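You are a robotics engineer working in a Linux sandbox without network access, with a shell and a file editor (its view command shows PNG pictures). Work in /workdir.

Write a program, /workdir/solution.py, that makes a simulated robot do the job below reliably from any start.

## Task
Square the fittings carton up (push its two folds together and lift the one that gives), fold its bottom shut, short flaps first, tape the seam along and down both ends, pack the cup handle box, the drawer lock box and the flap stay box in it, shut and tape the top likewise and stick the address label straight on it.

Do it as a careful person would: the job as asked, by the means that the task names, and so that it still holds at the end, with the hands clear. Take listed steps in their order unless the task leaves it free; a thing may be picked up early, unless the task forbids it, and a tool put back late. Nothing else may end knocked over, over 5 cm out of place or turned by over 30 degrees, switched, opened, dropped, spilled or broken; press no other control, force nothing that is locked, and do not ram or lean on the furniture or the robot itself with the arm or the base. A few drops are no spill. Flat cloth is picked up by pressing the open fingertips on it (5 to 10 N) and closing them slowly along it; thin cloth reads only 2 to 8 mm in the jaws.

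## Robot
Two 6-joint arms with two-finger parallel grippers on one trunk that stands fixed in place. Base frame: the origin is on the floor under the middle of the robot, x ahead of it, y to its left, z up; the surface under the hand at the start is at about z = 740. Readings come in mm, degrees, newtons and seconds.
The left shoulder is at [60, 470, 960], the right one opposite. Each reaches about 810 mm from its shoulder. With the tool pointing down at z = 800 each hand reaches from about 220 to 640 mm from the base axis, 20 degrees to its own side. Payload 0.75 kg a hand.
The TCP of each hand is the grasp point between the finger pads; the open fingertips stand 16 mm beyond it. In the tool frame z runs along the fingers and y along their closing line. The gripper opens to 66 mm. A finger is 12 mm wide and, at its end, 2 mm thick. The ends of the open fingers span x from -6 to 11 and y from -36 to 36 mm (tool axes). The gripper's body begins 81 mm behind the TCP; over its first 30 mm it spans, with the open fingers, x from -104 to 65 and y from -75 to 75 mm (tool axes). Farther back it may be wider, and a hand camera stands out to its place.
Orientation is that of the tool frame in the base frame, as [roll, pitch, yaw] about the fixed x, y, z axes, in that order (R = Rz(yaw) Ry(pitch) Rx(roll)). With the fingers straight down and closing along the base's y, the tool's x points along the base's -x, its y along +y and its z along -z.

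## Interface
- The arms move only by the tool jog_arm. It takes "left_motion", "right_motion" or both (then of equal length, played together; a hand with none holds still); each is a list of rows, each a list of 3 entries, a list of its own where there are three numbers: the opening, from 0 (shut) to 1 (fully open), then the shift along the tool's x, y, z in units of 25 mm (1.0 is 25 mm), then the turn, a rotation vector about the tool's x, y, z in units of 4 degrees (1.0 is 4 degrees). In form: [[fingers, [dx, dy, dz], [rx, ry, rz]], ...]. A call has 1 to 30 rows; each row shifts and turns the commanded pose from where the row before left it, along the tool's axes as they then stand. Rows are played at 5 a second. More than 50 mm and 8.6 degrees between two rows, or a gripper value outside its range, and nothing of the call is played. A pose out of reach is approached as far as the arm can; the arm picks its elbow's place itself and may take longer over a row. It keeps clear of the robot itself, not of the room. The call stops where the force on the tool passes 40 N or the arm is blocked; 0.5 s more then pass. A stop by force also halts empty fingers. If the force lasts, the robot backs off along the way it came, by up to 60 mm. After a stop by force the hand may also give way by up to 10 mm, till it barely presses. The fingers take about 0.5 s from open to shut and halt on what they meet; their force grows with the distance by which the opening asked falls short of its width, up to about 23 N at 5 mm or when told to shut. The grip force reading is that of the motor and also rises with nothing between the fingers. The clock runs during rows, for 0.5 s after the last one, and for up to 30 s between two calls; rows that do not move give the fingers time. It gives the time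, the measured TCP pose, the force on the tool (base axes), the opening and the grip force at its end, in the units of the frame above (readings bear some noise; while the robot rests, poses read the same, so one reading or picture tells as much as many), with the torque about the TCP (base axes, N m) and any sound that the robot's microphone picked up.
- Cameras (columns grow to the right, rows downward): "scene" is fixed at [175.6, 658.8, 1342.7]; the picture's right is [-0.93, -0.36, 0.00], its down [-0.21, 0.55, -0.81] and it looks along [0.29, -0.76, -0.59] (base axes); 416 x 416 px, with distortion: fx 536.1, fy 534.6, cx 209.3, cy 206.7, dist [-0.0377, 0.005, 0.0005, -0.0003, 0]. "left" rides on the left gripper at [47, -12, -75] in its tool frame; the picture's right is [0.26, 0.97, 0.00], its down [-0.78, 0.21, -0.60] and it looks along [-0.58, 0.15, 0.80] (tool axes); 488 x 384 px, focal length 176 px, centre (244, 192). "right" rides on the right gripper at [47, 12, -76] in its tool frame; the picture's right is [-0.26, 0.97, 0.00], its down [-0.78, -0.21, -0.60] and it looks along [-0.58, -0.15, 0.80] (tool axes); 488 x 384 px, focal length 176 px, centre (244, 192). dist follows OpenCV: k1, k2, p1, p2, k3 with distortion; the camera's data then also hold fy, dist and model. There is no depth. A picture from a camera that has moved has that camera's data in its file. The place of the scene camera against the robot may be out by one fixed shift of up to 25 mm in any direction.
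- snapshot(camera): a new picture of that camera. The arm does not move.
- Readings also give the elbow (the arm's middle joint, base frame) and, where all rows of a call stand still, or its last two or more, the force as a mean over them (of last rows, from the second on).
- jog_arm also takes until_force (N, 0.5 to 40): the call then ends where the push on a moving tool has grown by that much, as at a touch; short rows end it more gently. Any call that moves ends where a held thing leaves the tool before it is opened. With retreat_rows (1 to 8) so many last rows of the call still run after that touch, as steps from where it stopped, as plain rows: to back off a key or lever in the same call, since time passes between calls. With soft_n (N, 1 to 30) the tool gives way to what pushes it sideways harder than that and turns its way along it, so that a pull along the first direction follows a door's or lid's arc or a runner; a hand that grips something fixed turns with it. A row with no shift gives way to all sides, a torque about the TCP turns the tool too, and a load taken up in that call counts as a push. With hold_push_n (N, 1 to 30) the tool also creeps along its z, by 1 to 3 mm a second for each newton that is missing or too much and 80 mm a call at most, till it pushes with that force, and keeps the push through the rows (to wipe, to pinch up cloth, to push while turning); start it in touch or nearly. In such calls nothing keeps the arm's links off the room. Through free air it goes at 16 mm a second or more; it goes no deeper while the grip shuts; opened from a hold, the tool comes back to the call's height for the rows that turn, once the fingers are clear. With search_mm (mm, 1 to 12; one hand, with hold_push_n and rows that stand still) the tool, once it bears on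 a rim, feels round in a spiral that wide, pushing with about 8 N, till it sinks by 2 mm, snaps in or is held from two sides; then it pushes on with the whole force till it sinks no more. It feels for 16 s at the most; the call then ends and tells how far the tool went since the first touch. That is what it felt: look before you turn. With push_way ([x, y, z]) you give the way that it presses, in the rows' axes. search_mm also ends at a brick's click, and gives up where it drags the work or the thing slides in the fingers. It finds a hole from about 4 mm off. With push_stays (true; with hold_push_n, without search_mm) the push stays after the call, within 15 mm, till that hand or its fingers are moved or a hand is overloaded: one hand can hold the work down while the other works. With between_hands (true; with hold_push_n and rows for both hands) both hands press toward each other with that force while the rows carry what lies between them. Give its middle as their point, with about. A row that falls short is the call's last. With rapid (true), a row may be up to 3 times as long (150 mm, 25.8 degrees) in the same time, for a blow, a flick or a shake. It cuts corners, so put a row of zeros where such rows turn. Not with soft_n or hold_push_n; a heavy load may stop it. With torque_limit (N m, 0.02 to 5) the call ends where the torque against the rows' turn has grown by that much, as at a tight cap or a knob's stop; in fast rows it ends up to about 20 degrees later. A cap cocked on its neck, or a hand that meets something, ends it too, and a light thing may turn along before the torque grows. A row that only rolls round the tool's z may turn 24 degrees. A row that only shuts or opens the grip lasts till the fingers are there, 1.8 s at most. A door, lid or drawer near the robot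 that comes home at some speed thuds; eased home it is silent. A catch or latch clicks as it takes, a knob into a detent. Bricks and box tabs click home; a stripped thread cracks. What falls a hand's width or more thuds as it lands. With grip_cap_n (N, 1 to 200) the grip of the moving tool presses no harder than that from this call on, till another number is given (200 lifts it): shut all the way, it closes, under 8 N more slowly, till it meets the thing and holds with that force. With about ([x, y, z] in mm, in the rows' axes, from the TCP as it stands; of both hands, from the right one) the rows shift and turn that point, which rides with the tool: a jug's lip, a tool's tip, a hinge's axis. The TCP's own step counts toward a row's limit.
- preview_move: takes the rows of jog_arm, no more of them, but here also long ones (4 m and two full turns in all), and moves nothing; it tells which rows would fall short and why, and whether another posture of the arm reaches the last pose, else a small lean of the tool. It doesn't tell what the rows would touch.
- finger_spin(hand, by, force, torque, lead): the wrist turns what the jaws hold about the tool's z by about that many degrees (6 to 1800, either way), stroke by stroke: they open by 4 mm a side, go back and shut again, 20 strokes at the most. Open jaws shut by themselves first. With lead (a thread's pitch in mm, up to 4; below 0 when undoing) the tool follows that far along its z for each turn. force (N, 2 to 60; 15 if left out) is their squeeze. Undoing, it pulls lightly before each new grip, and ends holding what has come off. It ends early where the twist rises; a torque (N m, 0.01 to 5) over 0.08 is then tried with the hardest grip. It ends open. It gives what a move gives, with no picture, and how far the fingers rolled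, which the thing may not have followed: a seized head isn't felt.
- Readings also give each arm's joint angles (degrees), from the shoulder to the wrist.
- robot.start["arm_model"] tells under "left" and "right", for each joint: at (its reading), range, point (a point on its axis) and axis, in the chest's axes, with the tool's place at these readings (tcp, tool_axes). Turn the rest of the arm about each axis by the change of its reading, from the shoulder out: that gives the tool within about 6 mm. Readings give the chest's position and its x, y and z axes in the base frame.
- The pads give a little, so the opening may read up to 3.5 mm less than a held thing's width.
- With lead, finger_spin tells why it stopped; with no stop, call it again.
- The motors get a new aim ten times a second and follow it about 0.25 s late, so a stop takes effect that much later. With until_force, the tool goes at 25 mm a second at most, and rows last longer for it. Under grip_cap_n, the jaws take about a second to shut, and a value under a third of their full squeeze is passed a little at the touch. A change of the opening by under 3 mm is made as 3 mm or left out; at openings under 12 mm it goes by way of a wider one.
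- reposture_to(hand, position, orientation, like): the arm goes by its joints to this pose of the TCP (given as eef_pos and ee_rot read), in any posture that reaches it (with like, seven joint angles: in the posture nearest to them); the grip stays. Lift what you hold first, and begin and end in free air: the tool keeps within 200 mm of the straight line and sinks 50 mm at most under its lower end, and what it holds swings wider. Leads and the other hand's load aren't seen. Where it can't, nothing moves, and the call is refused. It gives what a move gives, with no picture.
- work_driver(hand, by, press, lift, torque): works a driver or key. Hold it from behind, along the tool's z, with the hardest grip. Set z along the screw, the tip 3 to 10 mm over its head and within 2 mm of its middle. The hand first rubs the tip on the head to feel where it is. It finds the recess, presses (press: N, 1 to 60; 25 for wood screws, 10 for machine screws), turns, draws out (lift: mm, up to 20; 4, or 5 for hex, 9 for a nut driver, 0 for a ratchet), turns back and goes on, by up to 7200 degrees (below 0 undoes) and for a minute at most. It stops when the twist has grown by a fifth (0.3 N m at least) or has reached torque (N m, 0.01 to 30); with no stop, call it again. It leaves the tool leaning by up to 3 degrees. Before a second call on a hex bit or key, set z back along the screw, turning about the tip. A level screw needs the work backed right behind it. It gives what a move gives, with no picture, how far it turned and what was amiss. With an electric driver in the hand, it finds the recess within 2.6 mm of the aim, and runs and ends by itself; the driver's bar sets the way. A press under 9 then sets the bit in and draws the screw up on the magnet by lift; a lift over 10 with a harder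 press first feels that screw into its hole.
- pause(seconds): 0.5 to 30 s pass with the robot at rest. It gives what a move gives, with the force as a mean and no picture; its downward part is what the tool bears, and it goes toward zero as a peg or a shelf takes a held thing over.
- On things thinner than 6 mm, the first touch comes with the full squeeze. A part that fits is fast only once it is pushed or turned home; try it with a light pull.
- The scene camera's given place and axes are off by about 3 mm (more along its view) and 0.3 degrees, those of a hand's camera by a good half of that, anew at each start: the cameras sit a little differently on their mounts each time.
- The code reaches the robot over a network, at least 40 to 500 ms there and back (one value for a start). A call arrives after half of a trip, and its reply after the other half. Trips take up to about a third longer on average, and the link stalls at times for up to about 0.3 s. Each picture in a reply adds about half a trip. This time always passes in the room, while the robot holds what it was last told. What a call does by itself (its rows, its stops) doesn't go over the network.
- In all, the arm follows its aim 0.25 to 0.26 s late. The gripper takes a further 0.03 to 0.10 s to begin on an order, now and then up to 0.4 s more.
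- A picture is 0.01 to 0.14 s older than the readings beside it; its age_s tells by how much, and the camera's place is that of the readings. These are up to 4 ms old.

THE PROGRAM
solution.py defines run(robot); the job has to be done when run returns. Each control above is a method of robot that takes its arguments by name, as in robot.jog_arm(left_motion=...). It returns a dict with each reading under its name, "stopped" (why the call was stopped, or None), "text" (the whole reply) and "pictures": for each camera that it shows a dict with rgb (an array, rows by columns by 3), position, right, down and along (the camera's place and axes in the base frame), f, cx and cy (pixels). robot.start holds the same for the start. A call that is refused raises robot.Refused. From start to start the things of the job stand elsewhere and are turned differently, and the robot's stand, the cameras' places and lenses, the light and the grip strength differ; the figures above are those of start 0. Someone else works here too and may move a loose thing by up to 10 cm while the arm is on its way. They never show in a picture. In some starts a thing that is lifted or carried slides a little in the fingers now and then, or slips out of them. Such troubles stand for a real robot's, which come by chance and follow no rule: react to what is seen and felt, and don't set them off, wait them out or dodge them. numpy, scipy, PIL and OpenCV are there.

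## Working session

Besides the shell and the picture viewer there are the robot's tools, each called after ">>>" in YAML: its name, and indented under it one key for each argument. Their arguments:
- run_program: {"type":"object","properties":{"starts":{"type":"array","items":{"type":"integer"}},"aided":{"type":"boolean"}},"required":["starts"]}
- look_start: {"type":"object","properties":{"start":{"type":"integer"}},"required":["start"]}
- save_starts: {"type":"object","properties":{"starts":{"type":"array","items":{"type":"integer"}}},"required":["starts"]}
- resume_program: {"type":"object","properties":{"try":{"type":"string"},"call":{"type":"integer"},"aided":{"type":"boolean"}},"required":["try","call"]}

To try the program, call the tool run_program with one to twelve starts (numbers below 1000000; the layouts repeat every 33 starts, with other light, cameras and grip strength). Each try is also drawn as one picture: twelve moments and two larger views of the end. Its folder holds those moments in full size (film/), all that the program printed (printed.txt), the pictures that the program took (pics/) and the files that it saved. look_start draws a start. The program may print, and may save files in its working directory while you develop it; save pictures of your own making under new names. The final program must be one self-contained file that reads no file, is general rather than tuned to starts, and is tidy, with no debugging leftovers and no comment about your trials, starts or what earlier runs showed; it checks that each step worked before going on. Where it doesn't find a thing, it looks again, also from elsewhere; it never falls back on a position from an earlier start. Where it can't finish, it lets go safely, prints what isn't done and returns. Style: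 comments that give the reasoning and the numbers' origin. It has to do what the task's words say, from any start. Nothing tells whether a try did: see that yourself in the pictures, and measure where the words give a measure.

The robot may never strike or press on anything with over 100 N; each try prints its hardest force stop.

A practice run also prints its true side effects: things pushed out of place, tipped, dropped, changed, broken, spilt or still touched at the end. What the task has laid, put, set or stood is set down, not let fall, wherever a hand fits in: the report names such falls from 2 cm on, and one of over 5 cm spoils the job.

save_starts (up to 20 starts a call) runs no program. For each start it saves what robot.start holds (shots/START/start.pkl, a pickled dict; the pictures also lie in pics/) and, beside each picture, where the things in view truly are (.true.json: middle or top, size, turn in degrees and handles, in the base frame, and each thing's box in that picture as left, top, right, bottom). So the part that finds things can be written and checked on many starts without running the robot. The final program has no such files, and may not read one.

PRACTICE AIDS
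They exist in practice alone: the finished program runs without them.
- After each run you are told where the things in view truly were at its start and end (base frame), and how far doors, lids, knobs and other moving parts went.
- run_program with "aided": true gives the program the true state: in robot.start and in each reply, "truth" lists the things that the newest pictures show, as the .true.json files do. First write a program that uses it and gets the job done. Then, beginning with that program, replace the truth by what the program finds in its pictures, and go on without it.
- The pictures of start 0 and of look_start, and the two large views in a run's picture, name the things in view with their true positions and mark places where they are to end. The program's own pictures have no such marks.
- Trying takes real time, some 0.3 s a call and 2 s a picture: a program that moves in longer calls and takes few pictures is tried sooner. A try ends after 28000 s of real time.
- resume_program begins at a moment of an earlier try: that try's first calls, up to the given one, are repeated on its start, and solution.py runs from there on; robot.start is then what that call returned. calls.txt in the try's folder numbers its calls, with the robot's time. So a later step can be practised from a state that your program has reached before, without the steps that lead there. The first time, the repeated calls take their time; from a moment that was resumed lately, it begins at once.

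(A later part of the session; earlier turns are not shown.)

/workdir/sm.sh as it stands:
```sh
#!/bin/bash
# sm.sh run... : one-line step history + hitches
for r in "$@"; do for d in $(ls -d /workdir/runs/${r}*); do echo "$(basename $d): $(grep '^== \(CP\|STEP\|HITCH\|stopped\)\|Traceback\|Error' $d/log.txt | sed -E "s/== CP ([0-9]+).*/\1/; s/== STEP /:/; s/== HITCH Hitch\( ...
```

>>> run_program:
  starts: [155,157,158,159,160,161]
  aided: true

```text
start 155: the program ran to its end; ended at 1215 s after 624 calls; force stops 0; side effects: none; picture: runs/096_start155/film.png
truly, at the start (base frame, mm): fittings carton middle [341.0, -246.0, 742.0], turned -68.0 degrees; cup handle box middle [330.0, 29.0, 761.0], turned 111.0 degrees; fittings carton inside top [300.0, -263.0, 818.0], turned -68.0 degrees; drawer lock box middle [354.0, 205.0, 760.0], turned 135.0 degrees; flap stay box middle [526.0, -57.0, 757.0], turned -97.0 degrees; address label middle [466.0, 106.0, 815.0], turned -79.0 degrees; label feeder middle [491.0, 111.0, 777.0], turned -79.0 degrees; fittings carton back top flap middle [481.0, -351.0, 751.0], turned to 0.0 degrees (shut 90.0, open 0.0); fittings carton back wall middle [398.0, -385.0, 751.0], turned to 178.0 degrees (shut 90.0, open 0.0); fittings carton front top flap middle [424.0, -212.0, 742.0], turned to 0.0 degrees (shut 90.0, open 0.0); fittings carton back bottom flap middle [316.0, -418.0, 751.0], turned to 0.0 degrees (shut 90.0, open 0.0); leaflet middle [701.0, -351.0, 873.0], turned -101.0 degrees; fittings carton left top flap middle [407.0, -181.0, 748.0], turned to 0.0 degrees (shut 90.0, open 0.0); fittings carton left wall middle [328.0, -213.0, 748.0], turned to 2.0 degrees (shut 90.0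, open 0.0); fittings carton front bottom flap middle [259.0, -280.0, 742.0], turned to 0.0 degrees (shut 90.0, open 0.0); fittings carton left bottom flap middle [250.0, -246.0, 748.0], turned to 0.0 degrees (shut 90.0, open 0.0)
truly, at the end (base frame, mm): fittings carton middle [405.0, -62.0, 792.0], turned -38.0 degrees; address label middle [380.0, -91.0, 845.0], turned -127.0 degrees; red tape gun middle [387.0, -599.0, 769.0], turned 2.0 degrees; fittings carton back top flap middle [334.0, -153.0, 843.0], turned to 90.0 degrees (shut 90.0, open 0.0); fittings carton right top flap middle [416.0, -169.0, 839.0], turned to 89.7 degrees (shut 90.0, open 0.0); fittings carton back wall middle [311.0, -183.0, 792.0], turned to 90.4 degrees (shut 90.0, open 0.0); fittings carton right wall middle [446.0, -192.0, 792.0], turned to 89.6 degrees (shut 90.0, open 0.0); label feeder middle [491.0, 111.0, 777.0], turned -79.0 degrees; fittings carton front top flap middle [382.0, -92.0, 843.0], turned to 90.0 degrees (shut 90.0, open 0.0); fittings carton left top flap middle [300.0, -77.0, 839.0], turned to 89.7 degrees (shut 90.0, open 0.0); leaflet middle [704.0, -347.0, 873.0], turned -101.0 degrees; fittings carton left wall middle [270.0, -53.0, 792.0], turned to 89.6 degrees (shut 90.0, open 0.0)
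truly, parts that move: fittings carton back top flap turns from 90 (shut) to 0 (open) degrees: 0 at the start, -0.9 to 90.3 on the way, 90 at the end; fittings carton back wall turns from 90 (shut) to 0 (open) degrees: 178 at the start, 45 to 178 on the way, 90.4 at the end; fittings carton front top flap turns from 90 (shut) to 0 (open) degrees: 0 at the start, 0 to 90.3 on the way, 90 at the end; fittings carton back bottom flap turns from 90 (shut) to 0 (open) degrees: 0 at the start, -1.5 to 90.3 on the way, 90 at the end; fittings carton left top flap turns from 90 (shut) to 0 (open) degrees: 0 at the start, 0 to 156.1 on the way, 89.7 at the end; fittings carton left wall turns from 90 (shut) to 0 (open) degrees: 2 at the start, 2 to 135 on the way, 89.6 at the end; fittings carton front bottom flap turns from 90 (shut) to 0 (open) degrees: 0 at the start, -1.5 to 90.3 on the way, 90 at the end; fittings carton left bottom flap turns from 90 (shut) to 0 (open) degrees: 0 at the start, 0 to 159.3 on the way, 89.7 at the end
roll: row 4 (row 4: the arm would meet the robot's body; short by 7.0 mm and 1.0 degrees)
roll: row 2 (row 2: joint 6 at its end (1 is at the shoulder); short by 7.0 mm and 1.0 degrees)

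start 157: the program ran to its end; ended at 1391 s after 668 calls; force stops 0; side effects: none; picture: runs/096_start157/film.png
truly, at the start (base frame, mm): cup handle box middle [355.0, 371.0, 761.0], turned 85.0 degrees; fittings carton inside top [443.0, -96.0, 818.0], turned -98.0 degrees; drawer lock box middle [350.0, 166.0, 760.0], turned 48.0 degrees; flap stay box middle [506.0, 83.0, 757.0], turned -3.0 degrees; address label middle [698.0, 192.0, 815.0], turned -90.0 degrees; fittings carton left bottom flap middle [407.0, -56.0, 748.0], turned to 0.0 degrees (shut 90.0, open 0.0); fittings carton front bottom flap middle [399.0, -91.0, 742.0], turned to 0.0 degrees (shut 90.0, open 0.0); fittings carton back bottom flap middle [379.0, -239.0, 751.0], turned to 0.0 degrees (shut 90.0, open 0.0); fittings carton left wall middle [492.0, -68.0, 748.0], turned to 2.0 degrees (shut 90.0, open 0.0); fittings carton right bottom flap middle [378.0, -274.0, 744.0], turned to -0.0 degrees (shut 90.0, open 0.0); fittings carton back wall middle [467.0, -251.0, 751.0], turned to 178.0 degrees (shut 90.0, open 0.0); fittings carton right wall middle [462.0, -286.0, 744.0], turned to 2.0 degrees (shut 90.0, open 0.0); fittings carton left top flap middle [576.0, -79.0, 748.0], turned to 0.0 degrees (shut 90.0, open 0.0); fittings carton front top flap middle [575.0, -114.0, 742.0], turned to 0.0 degrees (shut 90.0, open 0.0)
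truly, at the end (base frame, mm): fittings carton middle [407.0, -63.0, 792.0], turned -38.0 degrees; address label middle [373.0, -87.0, 845.0], turned -126.0 degrees; red tape gun middle [471.0, -505.0, 769.0], turned 11.0 degrees; fittings carton back top flap middle [338.0, -156.0, 843.0], turned to 90.1 degrees (shut 90.0, open 0.0); fittings carton back wall middle [315.0, -187.0, 792.0], turned to 90.9 degrees (shut 90.0, open 0.0); fittings carton right top flap middle [419.0, -170.0, 837.0], turned to 93.1 degrees (shut 90.0, open 0.0); fittings carton right wall middle [449.0, -193.0, 792.0], turned to 89.0 degrees (shut 90.0, open 0.0); fittings carton front top flap middle [383.0, -94.0, 843.0], turned to 90.5 degrees (shut 90.0, open 0.0); fittings carton left top flap middle [302.0, -80.0, 837.0], turned to 92.8 degrees (shut 90.0, open 0.0)
truly, parts that move: fittings carton left bottom flap turns from 90 (shut) to 0 (open) degrees: 0 at the start, 0 to 160.6 on the way, 89.7 at the end; fittings carton front bottom flap turns from 90 (shut) to 0 (open) degrees: 0 at the start, -0.7 to 90.5 on the way, 90 at the end; fittings carton back bottom flap turns from 90 (shut) to 0 (open) degrees: 0 at the start, 0 to 90.5 on the way, 90 at the end; fittings carton left wall turns from 90 (shut) to 0 (open) degrees: 2 at the start, 2 to 135 on the way, 89 at the end; fittings carton right bottom flap turns from 90 (shut) to 0 (open) degrees: -0 at the start, -0 to 161.1 on the way, 89.7 at the end; fittings carton back wall turns from 90 (shut) to 0 (open) degrees: 178 at the start, 45 to 178 on the way, 90.9 at the end; fittings carton right wall turns from 90 (shut) to 0 (open) degrees: 2 at the start, 2 to 135 on the way, 89 at the end; fittings carton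 left top flap turns from 90 (shut) to 0 (open) degrees: 0 at the start, 0 to 164.1 on the way, 92.8 at the end

start 158: the program ran to its end; ended at 1269 s after 633 calls; force stops 0; side effects: none; picture: runs/096_start158/film.png
truly, at the start (base frame, mm): cup handle box middle [363.0, 191.0, 761.0], turned -86.0 degrees; fittings carton inside top [398.0, -162.0, 818.0], turned -101.0 degrees; drawer lock box middle [253.0, 61.0, 760.0], turned -75.0 degrees; flap stay box middle [379.0, 70.0, 757.0], turned -146.0 degrees; address label middle [473.0, 221.0, 815.0], turned -110.0 degrees; fittings carton back bottom flap middle [326.0, -301.0, 751.0], turned to 0.0 degrees (shut 90.0, open 0.0); fittings carton front bottom flap middle [355.0, -154.0, 742.0], turned to 0.0 degrees (shut 90.0, open 0.0); fittings carton back wall middle [413.0, -318.0, 751.0], turned to 178.0 degrees (shut 90.0, open 0.0); fittings carton left bottom flap middle [366.0, -120.0, 748.0], turned to 0.0 degrees (shut 90.0, open 0.0); fittings carton left wall middle [449.0, -136.0, 748.0], turned to 2.0 degrees (shut 90.0, open 0.0); fittings carton right bottom flap middle [323.0, -336.0, 744.0], turned to -0.0 degrees (shut 90.0, open 0.0); fittings carton right wall middle [407.0, -352.0, 744.0], turned to 2.0 degrees (shut 90.0, open 0.0); fittings carton back top flap middle [501.0, -335.0, 751.0], turned to 0.0 degrees (shut 90.0, open 0.0); fittings carton front top flap middle [529.0, -188.0, 742.0], turned to 0.0 degrees (shut 90.0, open 0.0); fittings carton left top flap middle [532.0, -153.0, 748.0], turned to 0.0 degrees (shut 90.0, open 0.0); fittings carton right top flap middle [490.0, -369.0, 744.0], turned to -0.0 degrees (shut 90.0, open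 0.0)
truly, at the end (base frame, mm): fittings carton middle [406.0, -75.0, 792.0], turned -42.0 degrees; address label middle [368.0, -98.0, 845.0], turned -131.0 degrees; red tape gun middle [421.0, -605.0, 769.0], turned -1.0 degrees; label feeder middle [498.0, 212.0, 777.0], turned -110.0 degrees; fittings carton back top flap middle [330.0, -161.0, 843.0], turned to 90.2 degrees (shut 90.0, open 0.0); fittings carton right top flap middle [411.0, -181.0, 836.0], turned to 94.4 degrees (shut 90.0, open 0.0); fittings carton back wall middle [304.0, -190.0, 792.0], turned to 90.1 degrees (shut 90.0, open 0.0); fittings carton right wall middle [439.0, -207.0, 792.0], turned to 89.9 degrees (shut 90.0, open 0.0); fittings carton front top flap middle [381.0, -103.0, 843.0], turned to 90.6 degrees (shut 90.0, open 0.0); fittings carton left top flap middle [300.0, -83.0, 837.0], turned to 93.9 degrees (shut 90.0, open 0.0); fittings carton left wall middle [272.0, -58.0, 792.0], turned to 89.9 degrees (shut 90.0, open 0.0)
truly, parts that move: fittings carton back bottom flap turns from 90 (shut) to 0 (open) degrees: 0 at the start, -1.5 to 90.5 on the way, 90 at the end; fittings carton front bottom flap turns from 90 (shut) to 0 (open) degrees: 0 at the start, -1.5 to 90.5 on the way, 90 at the end; fittings carton back wall turns from 90 (shut) to 0 (open) degrees: 178 at the start, 45 to 178 on the way, 90.1 at the end; fittings carton left bottom flap turns from 90 (shut) to 0 (open) degrees: 0 at the start, 0 to 163.3 on the way, 89.7 at the end; fittings carton left wall turns from 90 (shut) to 0 (open) degrees: 2 at the start, 2 to 135 on the way, 89.9 at the end; fittings carton right bottom flap turns from 90 (shut) to 0 (open) degrees: -0 at the start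, -0 to 165.6 on the way, 89.7 at the end; fittings carton right wall turns from 90 (shut) to 0 (open) degrees: 2 at the start, 2 to 135 on the way, 89.9 at the end; fittings carton back top flap turns from 90 (shut) to 0 (open) degrees: 0 at the start, -1.6 to 90.6 on the way, 90.2 at the end
square: the carton has been moved

start 159: the program ran to its end; ended at 1195 s after 668 calls; force stops 0; side effects: none; picture: runs/096_start159/film.png
truly, at the start (base frame, mm): fittings carton middle [380.0, -155.0, 742.0], turned -90.0 degrees; cup handle box middle [277.0, 168.0, 761.0], turned 119.0 degrees; fittings carton inside top [335.0, -155.0, 818.0], turned -90.0 degrees; drawer lock box middle [398.0, 225.0, 760.0], turned -78.0 degrees; flap stay box middle [404.0, 70.0, 757.0], turned -167.0 degrees; address label middle [505.0, 140.0, 815.0], turned -90.0 degrees; fittings carton left bottom flap middle [295.0, -120.0, 748.0], turned to 0.0 degrees (shut 90.0, open 0.0); fittings carton front bottom flap middle [291.0, -155.0, 742.0], turned to 0.0 degrees (shut 90.0, open 0.0); fittings carton left wall middle [380.0, -120.0, 748.0], turned to 2.0 degrees (shut 90.0, open 0.0); fittings carton back bottom flap middle [291.0, -305.0, 751.0], turned to 0.0 degrees (shut 90.0, open 0.0); fittings carton left top flap middle [465.0, -120.0, 748.0], turned to 0.0 degrees (shut 90.0, open 0.0); fittings carton back wall middle [380.0, -305.0, 751.0], turned to 178.0 degrees (shut 90.0, open 0.0); fittings carton front top flap middle [469.0, -155.0, 742.0], turned to 0.0 degrees (shut 90.0, open 0.0); fittings carton back top flap middle [469.0, -305.0, 751.0], turned to 0.0 degrees (shut 90.0, open 0.0); label feeder middle [531.0,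 140.0, 777.0], turned -90.0 degrees
truly, at the end (base frame, mm): fittings carton middle [407.0, -70.0, 792.0], turned -40.0 degrees; address label middle [375.0, -95.0, 845.0], turned -129.0 degrees; red tape gun middle [394.0, -566.0, 769.0], turned 11.0 degrees; fittings carton back top flap middle [338.0, -163.0, 843.0], turned to 90.0 degrees (shut 90.0, open 0.0); fittings carton right top flap middle [416.0, -179.0, 839.0], turned to 90.0 degrees (shut 90.0, open 0.0); fittings carton back wall middle [314.0, -192.0, 792.0], turned to 92.5 degrees (shut 90.0, open 0.0); fittings carton right wall middle [447.0, -202.0, 792.0], turned to 87.5 degrees (shut 90.0, open 0.0); label feeder middle [531.0, 140.0, 777.0], turned -90.0 degrees; fittings carton front top flap middle [383.0, -99.0, 843.0], turned to 90.3 degrees (shut 90.0, open 0.0); fittings carton left top flap middle [305.0, -83.0, 839.0], turned to 90.9 degrees (shut 90.0, open 0.0)
truly, parts that move: fittings carton left bottom flap turns from 90 (shut) to 0 (open) degrees: 0 at the start, 0 to 161.4 on the way, 89.7 at the end; fittings carton front bottom flap turns from 90 (shut) to 0 (open) degrees: 0 at the start, -1.5 to 90.4 on the way, 90 at the end; fittings carton left wall turns from 90 (shut) to 0 (open) degrees: 2 at the start, 2 to 135 on the way, 87.5 at the end; fittings carton back bottom flap turns from 90 (shut) to 0 (open) degrees: 0 at the start, -1.1 to 90.4 on the way, 90 at the end; fittings carton left top flap turns from 90 (shut) to 0 (open) degrees: 0 at the start, 0 to 162.4 on the way, 90.9 at the end; fittings carton back wall turns from 90 (shut) to 0 (open) degrees: 178 at the start, 45 to 178 on the way, 92.5 at the end; fittings carton front top flap turns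 from 90 (shut) to 0 (open) degrees: 0 at the start, 0 to 90.4 on the way, 90.3 at the end; fittings carton back top flap turns from 90 (shut) to 0 (open) degrees: 0 at the start, -0.5 to 90.3 on the way, 90 at the end
park: the thing has left the fingers
tape: the thing has left the fingers
tape: the right hand can't work at [ 649. -414.  878.]
pack: the thing has left the fingers

start 160: the program ran to its end; ended at 1166 s after 618 calls; force stops 0; side effects: none; picture: runs/096_start160/film.png
truly, at the start (base frame, mm): fittings carton middle [340.0, -164.0, 742.0], turned -72.0 degrees; cup handle box middle [301.0, 233.0, 761.0], turned 107.0 degrees; fittings carton inside top [298.0, -178.0, 818.0], turned -72.0 degrees; drawer lock box middle [361.0, 8.0, 760.0], turned 176.0 degrees; flap stay box middle [536.0, -19.0, 757.0], turned -111.0 degrees; address label middle [465.0, 164.0, 815.0], turned -92.0 degrees; fittings carton left wall middle [329.0, -131.0, 748.0], turned to 2.0 degrees (shut 90.0, open 0.0); fittings carton left top flap middle [409.0, -104.0, 748.0], turned to 0.0 degrees (shut 90.0, open 0.0); fittings carton front top flap middle [424.0, -136.0, 742.0], turned to 0.0 degrees (shut 90.0, open 0.0); fittings carton back wall middle [388.0, -306.0, 751.0], turned to 178.0 degrees (shut 90.0, open 0.0); fittings carton back top flap middle [472.0, -278.0, 751.0], turned to 0.0 degrees (shut 90.0, open 0.0); fittings carton left bottom flap middle [248.0, -158.0, 748.0], turned to 0.0 degrees (shut 90.0, open 0.0); fittings carton front bottom flap middle [256.0, -192.0, 742.0], turned to 0.0 degrees (shut 90.0, open 0.0); fittings carton back bottom flap middle [303.0, -335.0, 751.0], turned to 0.0 degrees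 (shut 90.0, open 0.0); label feeder middle [491.0, 163.0, 777.0], turned -92.0 degrees; leaflet middle [750.0, -297.0, 873.0], turned -91.0 degrees
truly, at the end (base frame, mm): fittings carton middle [421.0, -67.0, 792.0], turned -42.0 degrees; address label middle [390.0, -91.0, 845.0], turned -131.0 degrees; red tape gun middle [454.0, -600.0, 769.0], turned -7.0 degrees; fittings carton back top flap middle [344.0, -153.0, 843.0], turned to 90.0 degrees (shut 90.0, open 0.0); fittings carton right top flap middle [424.0, -174.0, 838.0], turned to 91.3 degrees (shut 90.0, open 0.0); label feeder middle [491.0, 163.0, 777.0], turned -92.0 degrees; fittings carton back wall middle [319.0, -182.0, 792.0], turned to 90.6 degrees (shut 90.0, open 0.0); fittings carton right wall middle [453.0, -199.0, 792.0], turned to 89.4 degrees (shut 90.0, open 0.0); fittings carton front top flap middle [395.0, -95.0, 843.0], turned to 90.4 degrees (shut 90.0, open 0.0); fittings carton left top flap middle [315.0, -75.0, 838.0], turned to 91.7 degrees (shut 90.0, open 0.0); fittings carton left wall middle [287.0, -49.0, 792.0], turned to 89.4 degrees (shut 90.0, open 0.0)
truly, parts that move: fittings carton left wall turns from 90 (shut) to 0 (open) degrees: 2 at the start, 2 to 135 on the way, 89.4 at the end; fittings carton left top flap turns from 90 (shut) to 0 (open) degrees: 0 at the start, 0 to 161.9 on the way, 91.7 at the end; fittings carton front top flap turns from 90 (shut) to 0 (open) degrees: 0 at the start, 0 to 90.4 on the way, 90.4 at the end; fittings carton back wall turns from 90 (shut) to 0 (open) degrees: 178 at the start, 45 to 178 on the way, 90.6 at the end; fittings carton back top flap turns from 90 (shut) to 0 (open) degrees: 0 at the start,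 -1.8 to 90.4 on the way, 90 at the end; fittings carton left bottom flap turns from 90 (shut) to 0 (open) degrees: 0 at the start, 0 to 159.7 on the way, 89.7 at the end; fittings carton front bottom flap turns from 90 (shut) to 0 (open) degrees: 0 at the start, -0.4 to 90.4 on the way, 90 at the end; fittings carton back bottom flap turns from 90 (shut) to 0 (open) degrees: 0 at the start, 0 to 90.4 on the way, 90 at the end
park: the thing has left the fingers
pack: the flap stay box has been moved

start 161: the program ran to its end; ended at 1164 s after 604 calls; force stops 1, the hardest at 58 N; side effects: none; picture: runs/096_start161/film.png
truly, at the start (base frame, mm): cup handle box middle [353.0, 236.0, 761.0], turned 88.0 degrees; fittings carton inside top [464.0, -175.0, 818.0], turned -133.0 degrees; drawer lock box middle [356.0, 62.0, 760.0], turned -110.0 degrees; flap stay box middle [569.0, 4.0, 757.0], turned 168.0 degrees; address label middle [623.0, 165.0, 815.0], turned -72.0 degrees; fittings carton back bottom flap middle [330.0, -256.0, 751.0], turned to 0.0 degrees (shut 90.0, open 0.0); fittings carton front bottom flap middle [431.0, -146.0, 742.0], turned to 0.0 degrees (shut 90.0, open 0.0); fittings carton left bottom flap middle [458.0, -122.0, 748.0], turned to 0.0 degrees (shut 90.0, open 0.0); fittings carton back wall middle [395.0, -316.0, 751.0], turned to 178.0 degrees (shut 90.0, open 0.0); fittings carton left wall middle [520.0, -180.0, 748.0], turned to 2.0 degrees (shut 90.0, open 0.0); fittings carton back top flap middle [460.0, -376.0, 751.0], turned to 0.0 degrees (shut 90.0, open 0.0); fittings carton front top flap middle [562.0, -266.0, 742.0], turned to 0.0 degrees (shut 90.0, open 0.0); fittings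 carton left top flap middle [583.0, -237.0, 748.0], turned to 0.0 degrees (shut 90.0, open 0.0)
truly, at the end (base frame, mm): fittings carton middle [406.0, -69.0, 792.0], turned -39.0 degrees; address label middle [377.0, -101.0, 845.0], turned -129.0 degrees; red tape gun middle [488.0, -566.0, 769.0], turned 21.0 degrees; fittings carton back top flap middle [336.0, -161.0, 843.0], turned to 90.0 degrees (shut 90.0, open 0.0); fittings carton back wall middle [312.0, -191.0, 792.0], turned to 91.2 degrees (shut 90.0, open 0.0); fittings carton right wall middle [447.0, -200.0, 792.0], turned to 88.8 degrees (shut 90.0, open 0.0); fittings carton front top flap middle [383.0, -99.0, 843.0], turned to 90.2 degrees (shut 90.0, open 0.0); fittings carton left top flap middle [302.0, -84.0, 839.0], turned to 90.1 degrees (shut 90.0, open 0.0)
truly, parts that move: fittings carton back bottom flap turns from 90 (shut) to 0 (open) degrees: 0 at the start, -1.5 to 90.3 on the way, 90 at the end; fittings carton front bottom flap turns from 90 (shut) to 0 (open) degrees: 0 at the start, -1.6 to 90.3 on the way, 90 at the end; fittings carton left bottom flap turns from 90 (shut) to 0 (open) degrees: 0 at the start, 0 to 158.6 on the way, 89.7 at the end; fittings carton back wall turns from 90 (shut) to 0 (open) degrees: 178 at the start, 45 to 178 on the way, 91.2 at the end; fittings carton left wall turns from 90 (shut) to 0 (open) degrees: 2 at the start, 2 to 135 on the way, 88.8 at the end; fittings carton back top flap turns from 90 (shut) to 0 (open) degrees: 0 at the start, -2.6 to 90.4 on the way, 90 at the end; fittings carton front top flap turns from 90 (shut) to 0 (open) degrees: 0 at the start, -0.9 to 90.3 on the way, 90.2 at the end; fittings carton left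 top flap turns from 90 (shut) to 0 (open) degrees: 0 at the start, 0 to 160.2 on the way, 90.1 at the end
pack: stopped in row 4 (left hand): the force on the tool passed its limit at 58 N (the readings are from after the stop); the commanded pose is now the measured one
```

```bash
cd /workdir; ./sm.sh 096 | cut -c1-800
```

```text
096_start155: 99:square 112:square 127:square 152:roll  !!"row 4 (row 4: the arm would meet the robot's body; short by 7.0 mm and 1.0 degrees)"  175:roll 188:roll 200:short 217:long 229:long 246:tape 297:roll 310:roll 321:roll  !!'row 2 (row 2: joint 6 at its end (1 is at the shoulder); short by 7.0 mm and 1.0 degrees)'  339:roll 354:pack 369:pack 399:pack 405:pack 436:pack 442:pack 473:pack 479:short 488:long 500:long 517:tape 568:label 605:None 
096_start157: 68:square 83:square 108:roll 126:short 144:long 156:long 173:tape 225:tape 277:tape 329:roll 342:roll 353:roll 365:roll 380:pack 395:pack 425:pack 431:pack 462:pack 468:pack 499:pack 505:short 515:long 527:long 539:long 556:tape 609:label 649:None 
096_start158: 114:square 125:square 135:square  !!'the carton has been moved'  150:square 174:roll 192:short 210:long 222:long 239:tape 290:roll 303:roll 314:roll 326:roll 341:pack 356:pack 388:pack 394:pack 440:pack 446:pack 478:pack 484:short 494:long 506:long 523:tape 577:label 614:None 
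096_start159:  !!'the thing has left the fingers'  98:square 124:roll 142:short 160:long 172:long 189:tape  !!'the thing has left the fingers'  215:tape  !!"the right hand can't work at [ 649. -414.  878.]"  242:tape 308:roll 321:roll 332:roll 347:roll 359:pack 374:pack 404:pack 410:pack  !!'the thing has left the fingers'  435:pack 465:pack 471:pack 501:pack 507:short 517:long 529:long 559:tape 611:label 649:None 
096_start160:  !!'the thing has left the fingers'  110:square 123:square 136:square 162:roll 179:short 197:long 209:long 226:tape 278:roll 291:roll 302:roll 317:roll 329:pack 344:pack  !!'the flap stay box has been moved'  365:pack 392:pack 398:pack 423:pack 429:pack 460:pack 466:short 476:long 488:long 505:tape 559:label 599:None 
096_start161: 68:square 84:square 100:square 117:square 144:roll 162:short 179:long 191:long 208:tape 260:roll 273:roll 284:roll 296:roll 311:pack 326:pack 357:pack 363:pack  !!'stopped in row 4 (left hand): the force on the tool passed its limit at 58 N (the readings are from after the stop); 387:pack 418:pack 424:pack 451:pack 457:short 467:long 479:long 496:tape 546:label 585:None 
```

```bash
cd /workdir && ls && wc -l src/* && cat build.sh && cat fresh.py && head -30 src/1_motion.py
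```

```text
__pycache__
build.sh
core.py
dev.py
dry.py
dry2.py
dryall.sh
dryx.py
exp.py
fresh.py
last.sh
lg.sh
lib.py
log.txt
lz.sh
mont.py
pics
rs.sh
runs
shots
sl.sh
sm.sh
solution.py
src
start0
tl.sh
tmp
vis.py
   377 src/1_motion.py
   209 src/2_sight.py
   309 src/3_things.py
   279 src/4_job.py
   344 src/5_carton.py
   231 src/6_tape.py
   241 src/7_run.py
  1990 total
#!/bin/bash
cd /workdir; cat src/[0-9]_*.py > core.py; python3 -m py_compile core.py
import sys; sys.path.insert(0,'/workdir')
import dev
def run(robot): dev.run(robot,maxh=4)
from contextlib import suppress
from functools import cache, partial
from itertools import combinations, islice, product
from typing import NamedTuple

import cv2
import numpy as np
from scipy.optimize import minimize
from scipy.sparse import csr_matrix
from scipy.sparse.csgraph import connected_components
from scipy.spatial.transform import Rotation

X, Y, Z = np.eye(3)
TABLE = 740.0


class Hitch(Exception):
    """A step did not go as planned. The caller backs off, looks again and retries."""


class Failure(Exception):
    """Something has gone wrong that can't be made good."""


def demand(condition, trouble):
    if not condition:
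        raise Hitch(trouble)


# ---------------------------------------------------------------- geometry
```

```bash
cd /workdir && cat src/1_motion.py
```

```text
from contextlib import suppress
from functools import cache, partial
from itertools import combinations, islice, product
from typing import NamedTuple

import cv2
import numpy as np
from scipy.optimize import minimize
from scipy.sparse import csr_matrix
from scipy.sparse.csgraph import connected_components
from scipy.spatial.transform import Rotation

X, Y, Z = np.eye(3)
TABLE = 740.0


class Hitch(Exception):
    """A step did not go as planned. The caller backs off, looks again and retries."""


class Failure(Exception):
    """Something has gone wrong that can't be made good."""


def demand(condition, trouble):
    if not condition:
        raise Hitch(trouble)


# ---------------------------------------------------------------- geometry

def sin(degrees):
    return np.sin(np.radians(degrees))


def cos(degrees):
    return np.cos(np.radians(degrees))


def wrap(degrees, period=360.0):
    return (degrees + period / 2) % period - period / 2


def size(v):
    return float(np.linalg.norm(v))


def unit(v):
    return np.asarray(v, float) / size(v)


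def point(xy, z):
    return np.array([xy[0], xy[1], z], float)


def heading(degrees):
    return np.array([cos(degrees), sin(degrees), 0.0])


def bearing(v):
    return float(np.degrees(np.arctan2(v[1], v[0])))


def turn(axis, degrees):
    x, y, z = unit(axis)
    K = np.array([[0, -z, y], [z, 0, -x], [-y, x, 0]])
    return np.eye(3) + sin(degrees) * K + (1 - cos(degrees)) * K @ K


def rotation(vector):
    return Rotation.from_rotvec(vector, degrees=True).as_matrix()


def rotation_vector(R):
    return Rotation.from_matrix(R).as_rotvec(degrees=True)


def frame(z, x):
    z = unit(z)
    x = unit(x - z * (x @ z))
    return np.column_stack([x, np.cross(z, x), z])


def lean(way, degrees, camera_up=False):
    """Fingers down, tipped towards the level direction `way`, the jaws closing across it."""
    up = way * cos(degrees) + Z * sin(degrees)
    return frame(way * sin(degrees) - Z * cos(degrees), up if camera_up else -up)


def between(a, b, share):
    return a[0] + (b[0] - a[0]) * share, a[1] @ rotation(rotation_vector(a[1].T @ b[1]) * share)


def steps(a, b, mm, degrees):
    return int(np.ceil(max(size(b[0] - a[0]) / mm, size(rotation_vector(a[1].T @ b[1])) / degrees, 1)))


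# ---------------------------------------------------------------- arms

TIPS = 16.0     # the fingertips stand this far beyond the TCP
JAWS = 66.0     # widest opening


class Aim(NamedTuple):
    """A waypoint: the place of the fingertips' middle, the tool's axes, the opening in mm
    (None: as it is), a force to put on the work, and where it acts, measured from the tips."""
    p: np.ndarray
    R: np.ndarray
    gap: float = None
    push: np.ndarray = np.zeros(3)
    at: np.ndarray = np.zeros(3)

    def moved(self, by):
        return self._replace(p=self.p + by)

    def opened(self, gap):
        return self._replace(gap=gap)


class Arm:
    """One arm: its links and ranges (those of the robot's arm_model), and what it was last told."""
    LOW = np.array([-175.0, -104, 26, -175, -105, -175])   # the elbow is kept 15 degrees off straight
    HIGH = np.array([175.0, 70, 178, 175, 126, 175])
    UPPER, FORE, HAND = np.array([60.0, 0, 300]), 300.0, 199.7 + TIPS
    GIVE = np.array([0.6, 0.25, 0.27, 0.5, 0.4, 3.5])   # degrees per N m, measured by pressing

    def __init__(self, name):
        self.name = name
        self.side = 1 if name == "left" else -1
        self.shoulder = np.array([60.0, 470.0 * self.side, 960.0])
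        self.offset = np.zeros(6)    # true joint angles less the readings
        self.mount = np.zeros(6)     # the camera's true seat against the given one: mm, degrees
        self.trim = np.zeros(6)      # the lag that the friction model leaves over
        self.drift = np.zeros(6)     # the way in which each joint last moved, -1 to 1
        self.cast = None             # the camera's colour cast
        self.load = 0.0, np.zeros(3)   # the weight in the jaws, and its middle in the tool's axes
        self.aim = self.q = self.command = None

    def chain(self, q):
        """The tips' pose, with a point on each joint's axis and that axis."""
        s = -self.side
        R1 = turn(Z, s * q[0])
        R2 = R1 @ turn(Y, q[1])
        R3 = R2 @ turn(Y, q[2])
        R4 = R3 @ turn(Z, s * q[3])
        R = R4 @ turn(Y, q[4]) @ turn(Z, s * q[5])
        elbow = self.shoulder + R2 @ self.UPPER
        wrist = elbow + R3[:, 2] * self.FORE
        points = np.array([self.shoulder, self.shoulder, elbow, elbow, wrist, wrist])
        axes = np.array([s * Z, R1[:, 1], R1[:, 1], s * R3[:, 2], R4[:, 1], s * R[:, 2]])
        return wrist + R[:, 2] * self.HAND, R, points, axes

    def solve(self, p, R):
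        """The joint angles for a pose, with the wrist bent either way; none if out of reach."""
        s, w = -self.side, p - R[:, 2] * self.HAND - self.shoulder
        a, b, d = size(self.UPPER), self.FORE, size(w)
        if d > a + b - 3:
            return []
        kink = np.arctan2(self.UPPER[0], self.UPPER[2])
        q2 = np.arctan2(size(w[:2]), w[2]) - np.arccos((a * a + d * d - b * b) / (2 * a * d)) - kink
        q3 = np.pi - np.arccos((a * a + b * b - d * d) / (2 * a * b)) + kink
        M = (turn(Z, bearing(w)) @ turn(Y, np.degrees(q2 + q3))).T @ R
        return [np.degrees([s * np.arctan2(w[1], w[0]), q2, q3, s * np.arctan2(k * M[1, 2], k * M[0, 2]),
                            k * np.arccos(np.clip(M[2, 2], -1, 1)), s * np.arctan2(k * M[2, 1], -k * M[2, 0])])
                for k in (1, -1)]

    def room(self, q):
        """Degrees to the nearest joint end, or to the straight wrist, where the arm can't follow."""
        return min((q - self.LOW).min(), (self.HIGH - q).min(), abs(q[4]) - 8)

    def follow(self, q, aims):
        """The least room on straight lines from the joint angles q through the aims."""
        least, last = self.room(q), self.chain(q)[:2]
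        for aim in aims:
            n = steps(last, aim, 40, 8)
            if n > 21:   # half a turn might be made either way round
                return -np.inf
            for k in range(1, n + 1):
                options = self.solve(*between(last, aim, k / n))
                if not options or np.abs(options[int(q[4] < 0)] - q).max() > 70:
                    return -np.inf
                q = options[int(q[4] < 0)]
                least = min(least, self.room(q))
            last = aim
        return least

    def told(self, q, aim):
        """The pose to ask for so that the soft joints end at q, pushing as the aim says."""
        p, R, points, axes = self.chain(q)
        elbow, wrist = points[2], points[4]
        # Link masses in kg and the lags in degrees are fitted to readings of free moves:
        # each joint trails by its friction, the shoulder's growing with the weight that it bears.
        masses = ((0.8, 0.3 * self.shoulder + 0.7 * elbow), (0.75, (elbow + wrist) / 2), (1.05, wrist + R[:, 2] * 66))
        weight = 9.81e-3 * sum(m * (c - self.shoulder) @ np.cross(axes[1], Z) for m, c in masses)
        lag = -self.drift * np.array([0.08, 0.065 * weight + 0.22, 0.45, 0.0, 0.2, 0.1])
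        lag[1] += 0.065 * weight - 0.1
        for force, at in ((aim.push, aim.at), (Z * self.load[0], R @ self.load[1])):
            lag -= self.GIVE * np.sum(axes * np.cross((p + at - points) / 1000, force), axis=1)
        p, R = self.chain(q - self.offset - lag - self.trim)[:2]
        return p - R[:, 2] * TIPS, R


class Body:
    """Both arms, moved in the true base frame."""

    def __init__(self, robot):
        self.robot, self.reply, self.heard = robot, robot.start, ""
        self.left, self.right = self.arms = Arm("left"), Arm("right")
        self.take_stock()

    def joints(self, arm):
        return np.delete(self.reply[arm.name + "_joint angles"], 2)   # the third is a dummy

    def read(self, arm):
        return (np.array(self.reply[arm.name + "_eef_pos"]),
                Rotation.from_euler("xyz", self.reply[arm.name + "_ee_rot"], degrees=True).as_matrix())

    def gap(self, arm):
        return self.reply[arm.name + "_opening"]

    def force(self, arm):
        return np.array(self.reply[arm.name + "_wrist_force"])

    def pose(self, arm):
        """Where the fingertips truly are."""
        p, R = self.read(arm)
        return corrected(arm, self.joints(arm), arm.offset, p + R[:, 2] * TIPS, R)

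    def lag(self, arm):
        """How far the point at which the hand pushes is from where it should be."""
        p, R = self.pose(arm)
        return p + R @ arm.aim.R.T @ arm.aim.at - arm.aim.p - arm.aim.at

    def take_stock(self, *arms):
        """At the start and after a stop the commanded pose is the measured one."""
        for arm in arms or self.arms:
            arm.command = self.read(arm)
            self.reckon(arm)

    def reckon(self, arm):
        arm.q, arm.aim = self.joints(arm) + arm.offset, Aim(*self.pose(arm), arm.aim.gap if arm.aim else JAWS)

    def trim(self, *arms):
        """In free air, what a hand falls short by is added to its later commands."""
        for arm in arms or self.arms:
            arm.trim = np.clip(arm.trim + self.joints(arm) + arm.offset - arm.q, -2.5, 2.5)

    def call(self, name, **arguments):
        try:
            self.reply = getattr(self.robot, name)(**arguments)
        except self.robot.Refused as refusal:
            raise Hitch(f"{name} was refused: {refusal}") from None
        self.heard += self.reply.get("heard", "")

    def move(self, plan, mm=35, degrees=7, rest=1, holding=None, **options):
        """Takes each arm of the plan through its aims on straight lines, the arms in step, at so
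        many mm and degrees a row. `holding` is the width of a thing that must stay in the jaws."""
        plan = {arm: [aims] if isinstance(aims, Aim) else list(aims) for arm, aims in plan.items()}
        count = max(map(len, plan.values()))
        plan = {arm: aims + aims[-1:] * (count - len(aims)) for arm, aims in plan.items()}
        for _ in range(4):
            rows = self.lay_out(plan, mm, degrees, rest)
            leg = self.play(rows, options)
            demand(not holding or min(map(self.gap, plan)) > holding - 9, "the thing has left the fingers")
            if leg is None:
                return
            # Springy card or a box just let go counts as a held thing leaving: go on from there.
            plan = {arm: aims[leg:] for arm, aims in plan.items()}
        raise Hitch("the move keeps being stopped")

    def lay_out(self, plan, mm, degrees, rest):
        """Rows of (number of the leg, {arm: (aim, joint angles)})."""
        rows, last = [], {arm: (arm.aim, arm.q) for arm in plan}
        for leg, ends in enumerate(zip(*plan.values())):
            begins = [last[arm][0] for arm in plan]
            n = max(steps(a, b, mm, degrees) for a, b in zip(begins, ends))
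            for share in np.arange(1, n + 1) / n:
                for arm, a, b in zip(plan, begins, ends):
                    aim = Aim(*between(a, b, share), a.gap if b.gap is None else b.gap,
                              a.push + (b.push - a.push) * share, a.at + (b.at - a.at) * share)
                    options = arm.solve(aim.p, aim.R)
                    if not options:
                        raise Hitch(f"the {arm.name} hand can't reach {aim.p.round()}")
                    last[arm] = aim, min(options, key=lambda q: size(q - last[arm][1]))
                rows.append((leg, dict(last)))
        return rows + rows[-1:] * rest

    def play(self, rows, options):
        """Plays the rows; gives the leg at which a held thing left the tool, if one did."""
        while rows:
            arms, legs = list(rows[0][1]), []
            before = {arm: (arm.aim, arm.q, arm.command, arm.drift) for arm in arms}
            motions = {arm.name + "_motion": [] for arm in arms}
            while rows and len(legs) <= 27:
                (leg, row), rows = rows[0], rows[1:]
                told = {}
                for arm, (aim, q) in row.items():
                    arm.drift = np.clip(arm.drift + (q - arm.q) / 0.4, -1, 1)
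                    arm.aim, arm.q, told[arm] = aim, q, arm.told(q, aim)
                n = max(steps(arm.command, told[arm], 49, 8.4) for arm in arms)
                legs += [leg] * n
                for arm in arms:
                    for k in range(n, 0, -1):
                        (p0, R0), (p, R) = arm.command, between(arm.command, told[arm], 1 / k)
                        motions[arm.name + "_motion"].append([float(arm.aim.gap / JAWS), (R0.T @ (p - p0) / 25).tolist(),
                                                              (rotation_vector(R0.T @ R) / 4).tolist()])
                        arm.command = p, R
            try:
                self.call("jog_arm", **motions, **options)
            except Hitch:
                for arm, state in before.items():
                    arm.aim, arm.q, arm.command, arm.drift = state
                raise
            stopped = self.reply["stopped"]
            short = [text for key, text in self.reply.items() if "out of reach" in key]
            if stopped:
                self.take_stock()
                if "held thing" not in stopped:
                    raise Hitch(stopped)
                return legs[int(stopped.split("row ")[1].split()[0].strip(":")) - 1]
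            if short:
                self.take_stock(*arms)
                raise Hitch(short[0])
        return None

    def rise(self, arm, z=1010):
        """Straight up, as far as the reach allows."""
        for top in np.arange(z, arm.aim.p[2], -30):
            if arm.follow(arm.q, [arm.aim.moved(Z * (top - arm.aim.p[2]))]) > 0:
                return self.move({arm: Aim(point(arm.aim.p, top), arm.aim.R)})

    def enter(self, plan, **options):
        """Brings each arm through free air to the first of its aims, with the wrist bent the way
        that leaves room for the others too. If no straight line leads there, it goes by its joints."""
        plan = {arm: [aims] if isinstance(aims, Aim) else aims for arm, aims in plan.items()}
        for arm, aims in plan.items():
            if arm.follow(arm.q, aims) <= 3:
                self.change_posture(arm, aims)
        straight = {arm: aims[0] for arm, aims in plan.items()
                    if steps(arm.aim, aims[0], 0.1, 0.1) > 1 or aims[0].gap not in (None, arm.aim.gap)}
        if straight:
            self.move(straight, **options)

    def change_posture(self, arm, aims):
        """By the joints to well above the first aim. Where the even path of the joints strays 200 mm from the
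        straight line or sinks by 50, the robot takes another that can't be foreseen: so it goes in stages that don't."""
        def even(q):
            path = np.array([arm.chain(q)[0] for q in np.linspace(arm.q, q, 9)])
            line = np.linspace(path[0], path[-1], 9)
            return abs(q[4]) > 12 and max(map(size, path - line)) < 140 and path[:, 2].min() > line[:, 2].min() - 30

        postures = [(2 * min(arm.follow(q, aims), 10) + up / 20 - size(q - arm.q) / 50, q)
                    for up in (0, 40, 80, 120) if aims[0].p[2] + up < 1100 or not up for q in arm.solve(aims[0].p + Z * up, aims[0].R)]
        merit, goal = max(postures, key=lambda posture: posture[0], default=(-np.inf, None))
        demand(merit > -16, f"the {arm.name} hand can't work at {aims[0].p.round()}")
        self.rise(arm, 1040)
        while size(goal - arm.q) > 0.01:
            q = next(filter(even, np.linspace(goal, arm.q, 8, endpoint=False)), goal)
            arm.drift, arm.trim = np.clip((q - arm.q) / 0.4, -1, 1), np.zeros(6)
            aim = Aim(*arm.chain(q)[:2], arm.aim.gap)
            p, R = arm.told(q, aim)
            self.call("reposture_to", hand=arm.name, position=p.tolist(), like=np.insert(q - arm.offset, 2, 0).tolist(),
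                      orientation=Rotation.from_matrix(R).as_euler("xyz", degrees=True).tolist())
            if self.reply["stopped"]:
                self.take_stock()
                raise Hitch(self.reply["stopped"])
            arm.aim, arm.q, arm.command = aim, q, (p, R)

    def picture(self, arm):
        return View(self.robot.snapshot(camera=arm.name)["pictures"][arm.name], arm, self)


def corrected(arm, readings, offset, p, R):
    """A pose that rides on the hand, moved from where the motors place it to where it is."""
    p0, R0 = arm.chain(readings)[:2]
    p1, R1 = arm.chain(readings + offset)[:2]
    return p1 + R1 @ R0.T @ (p - p0), R1 @ R0.T @ R
```

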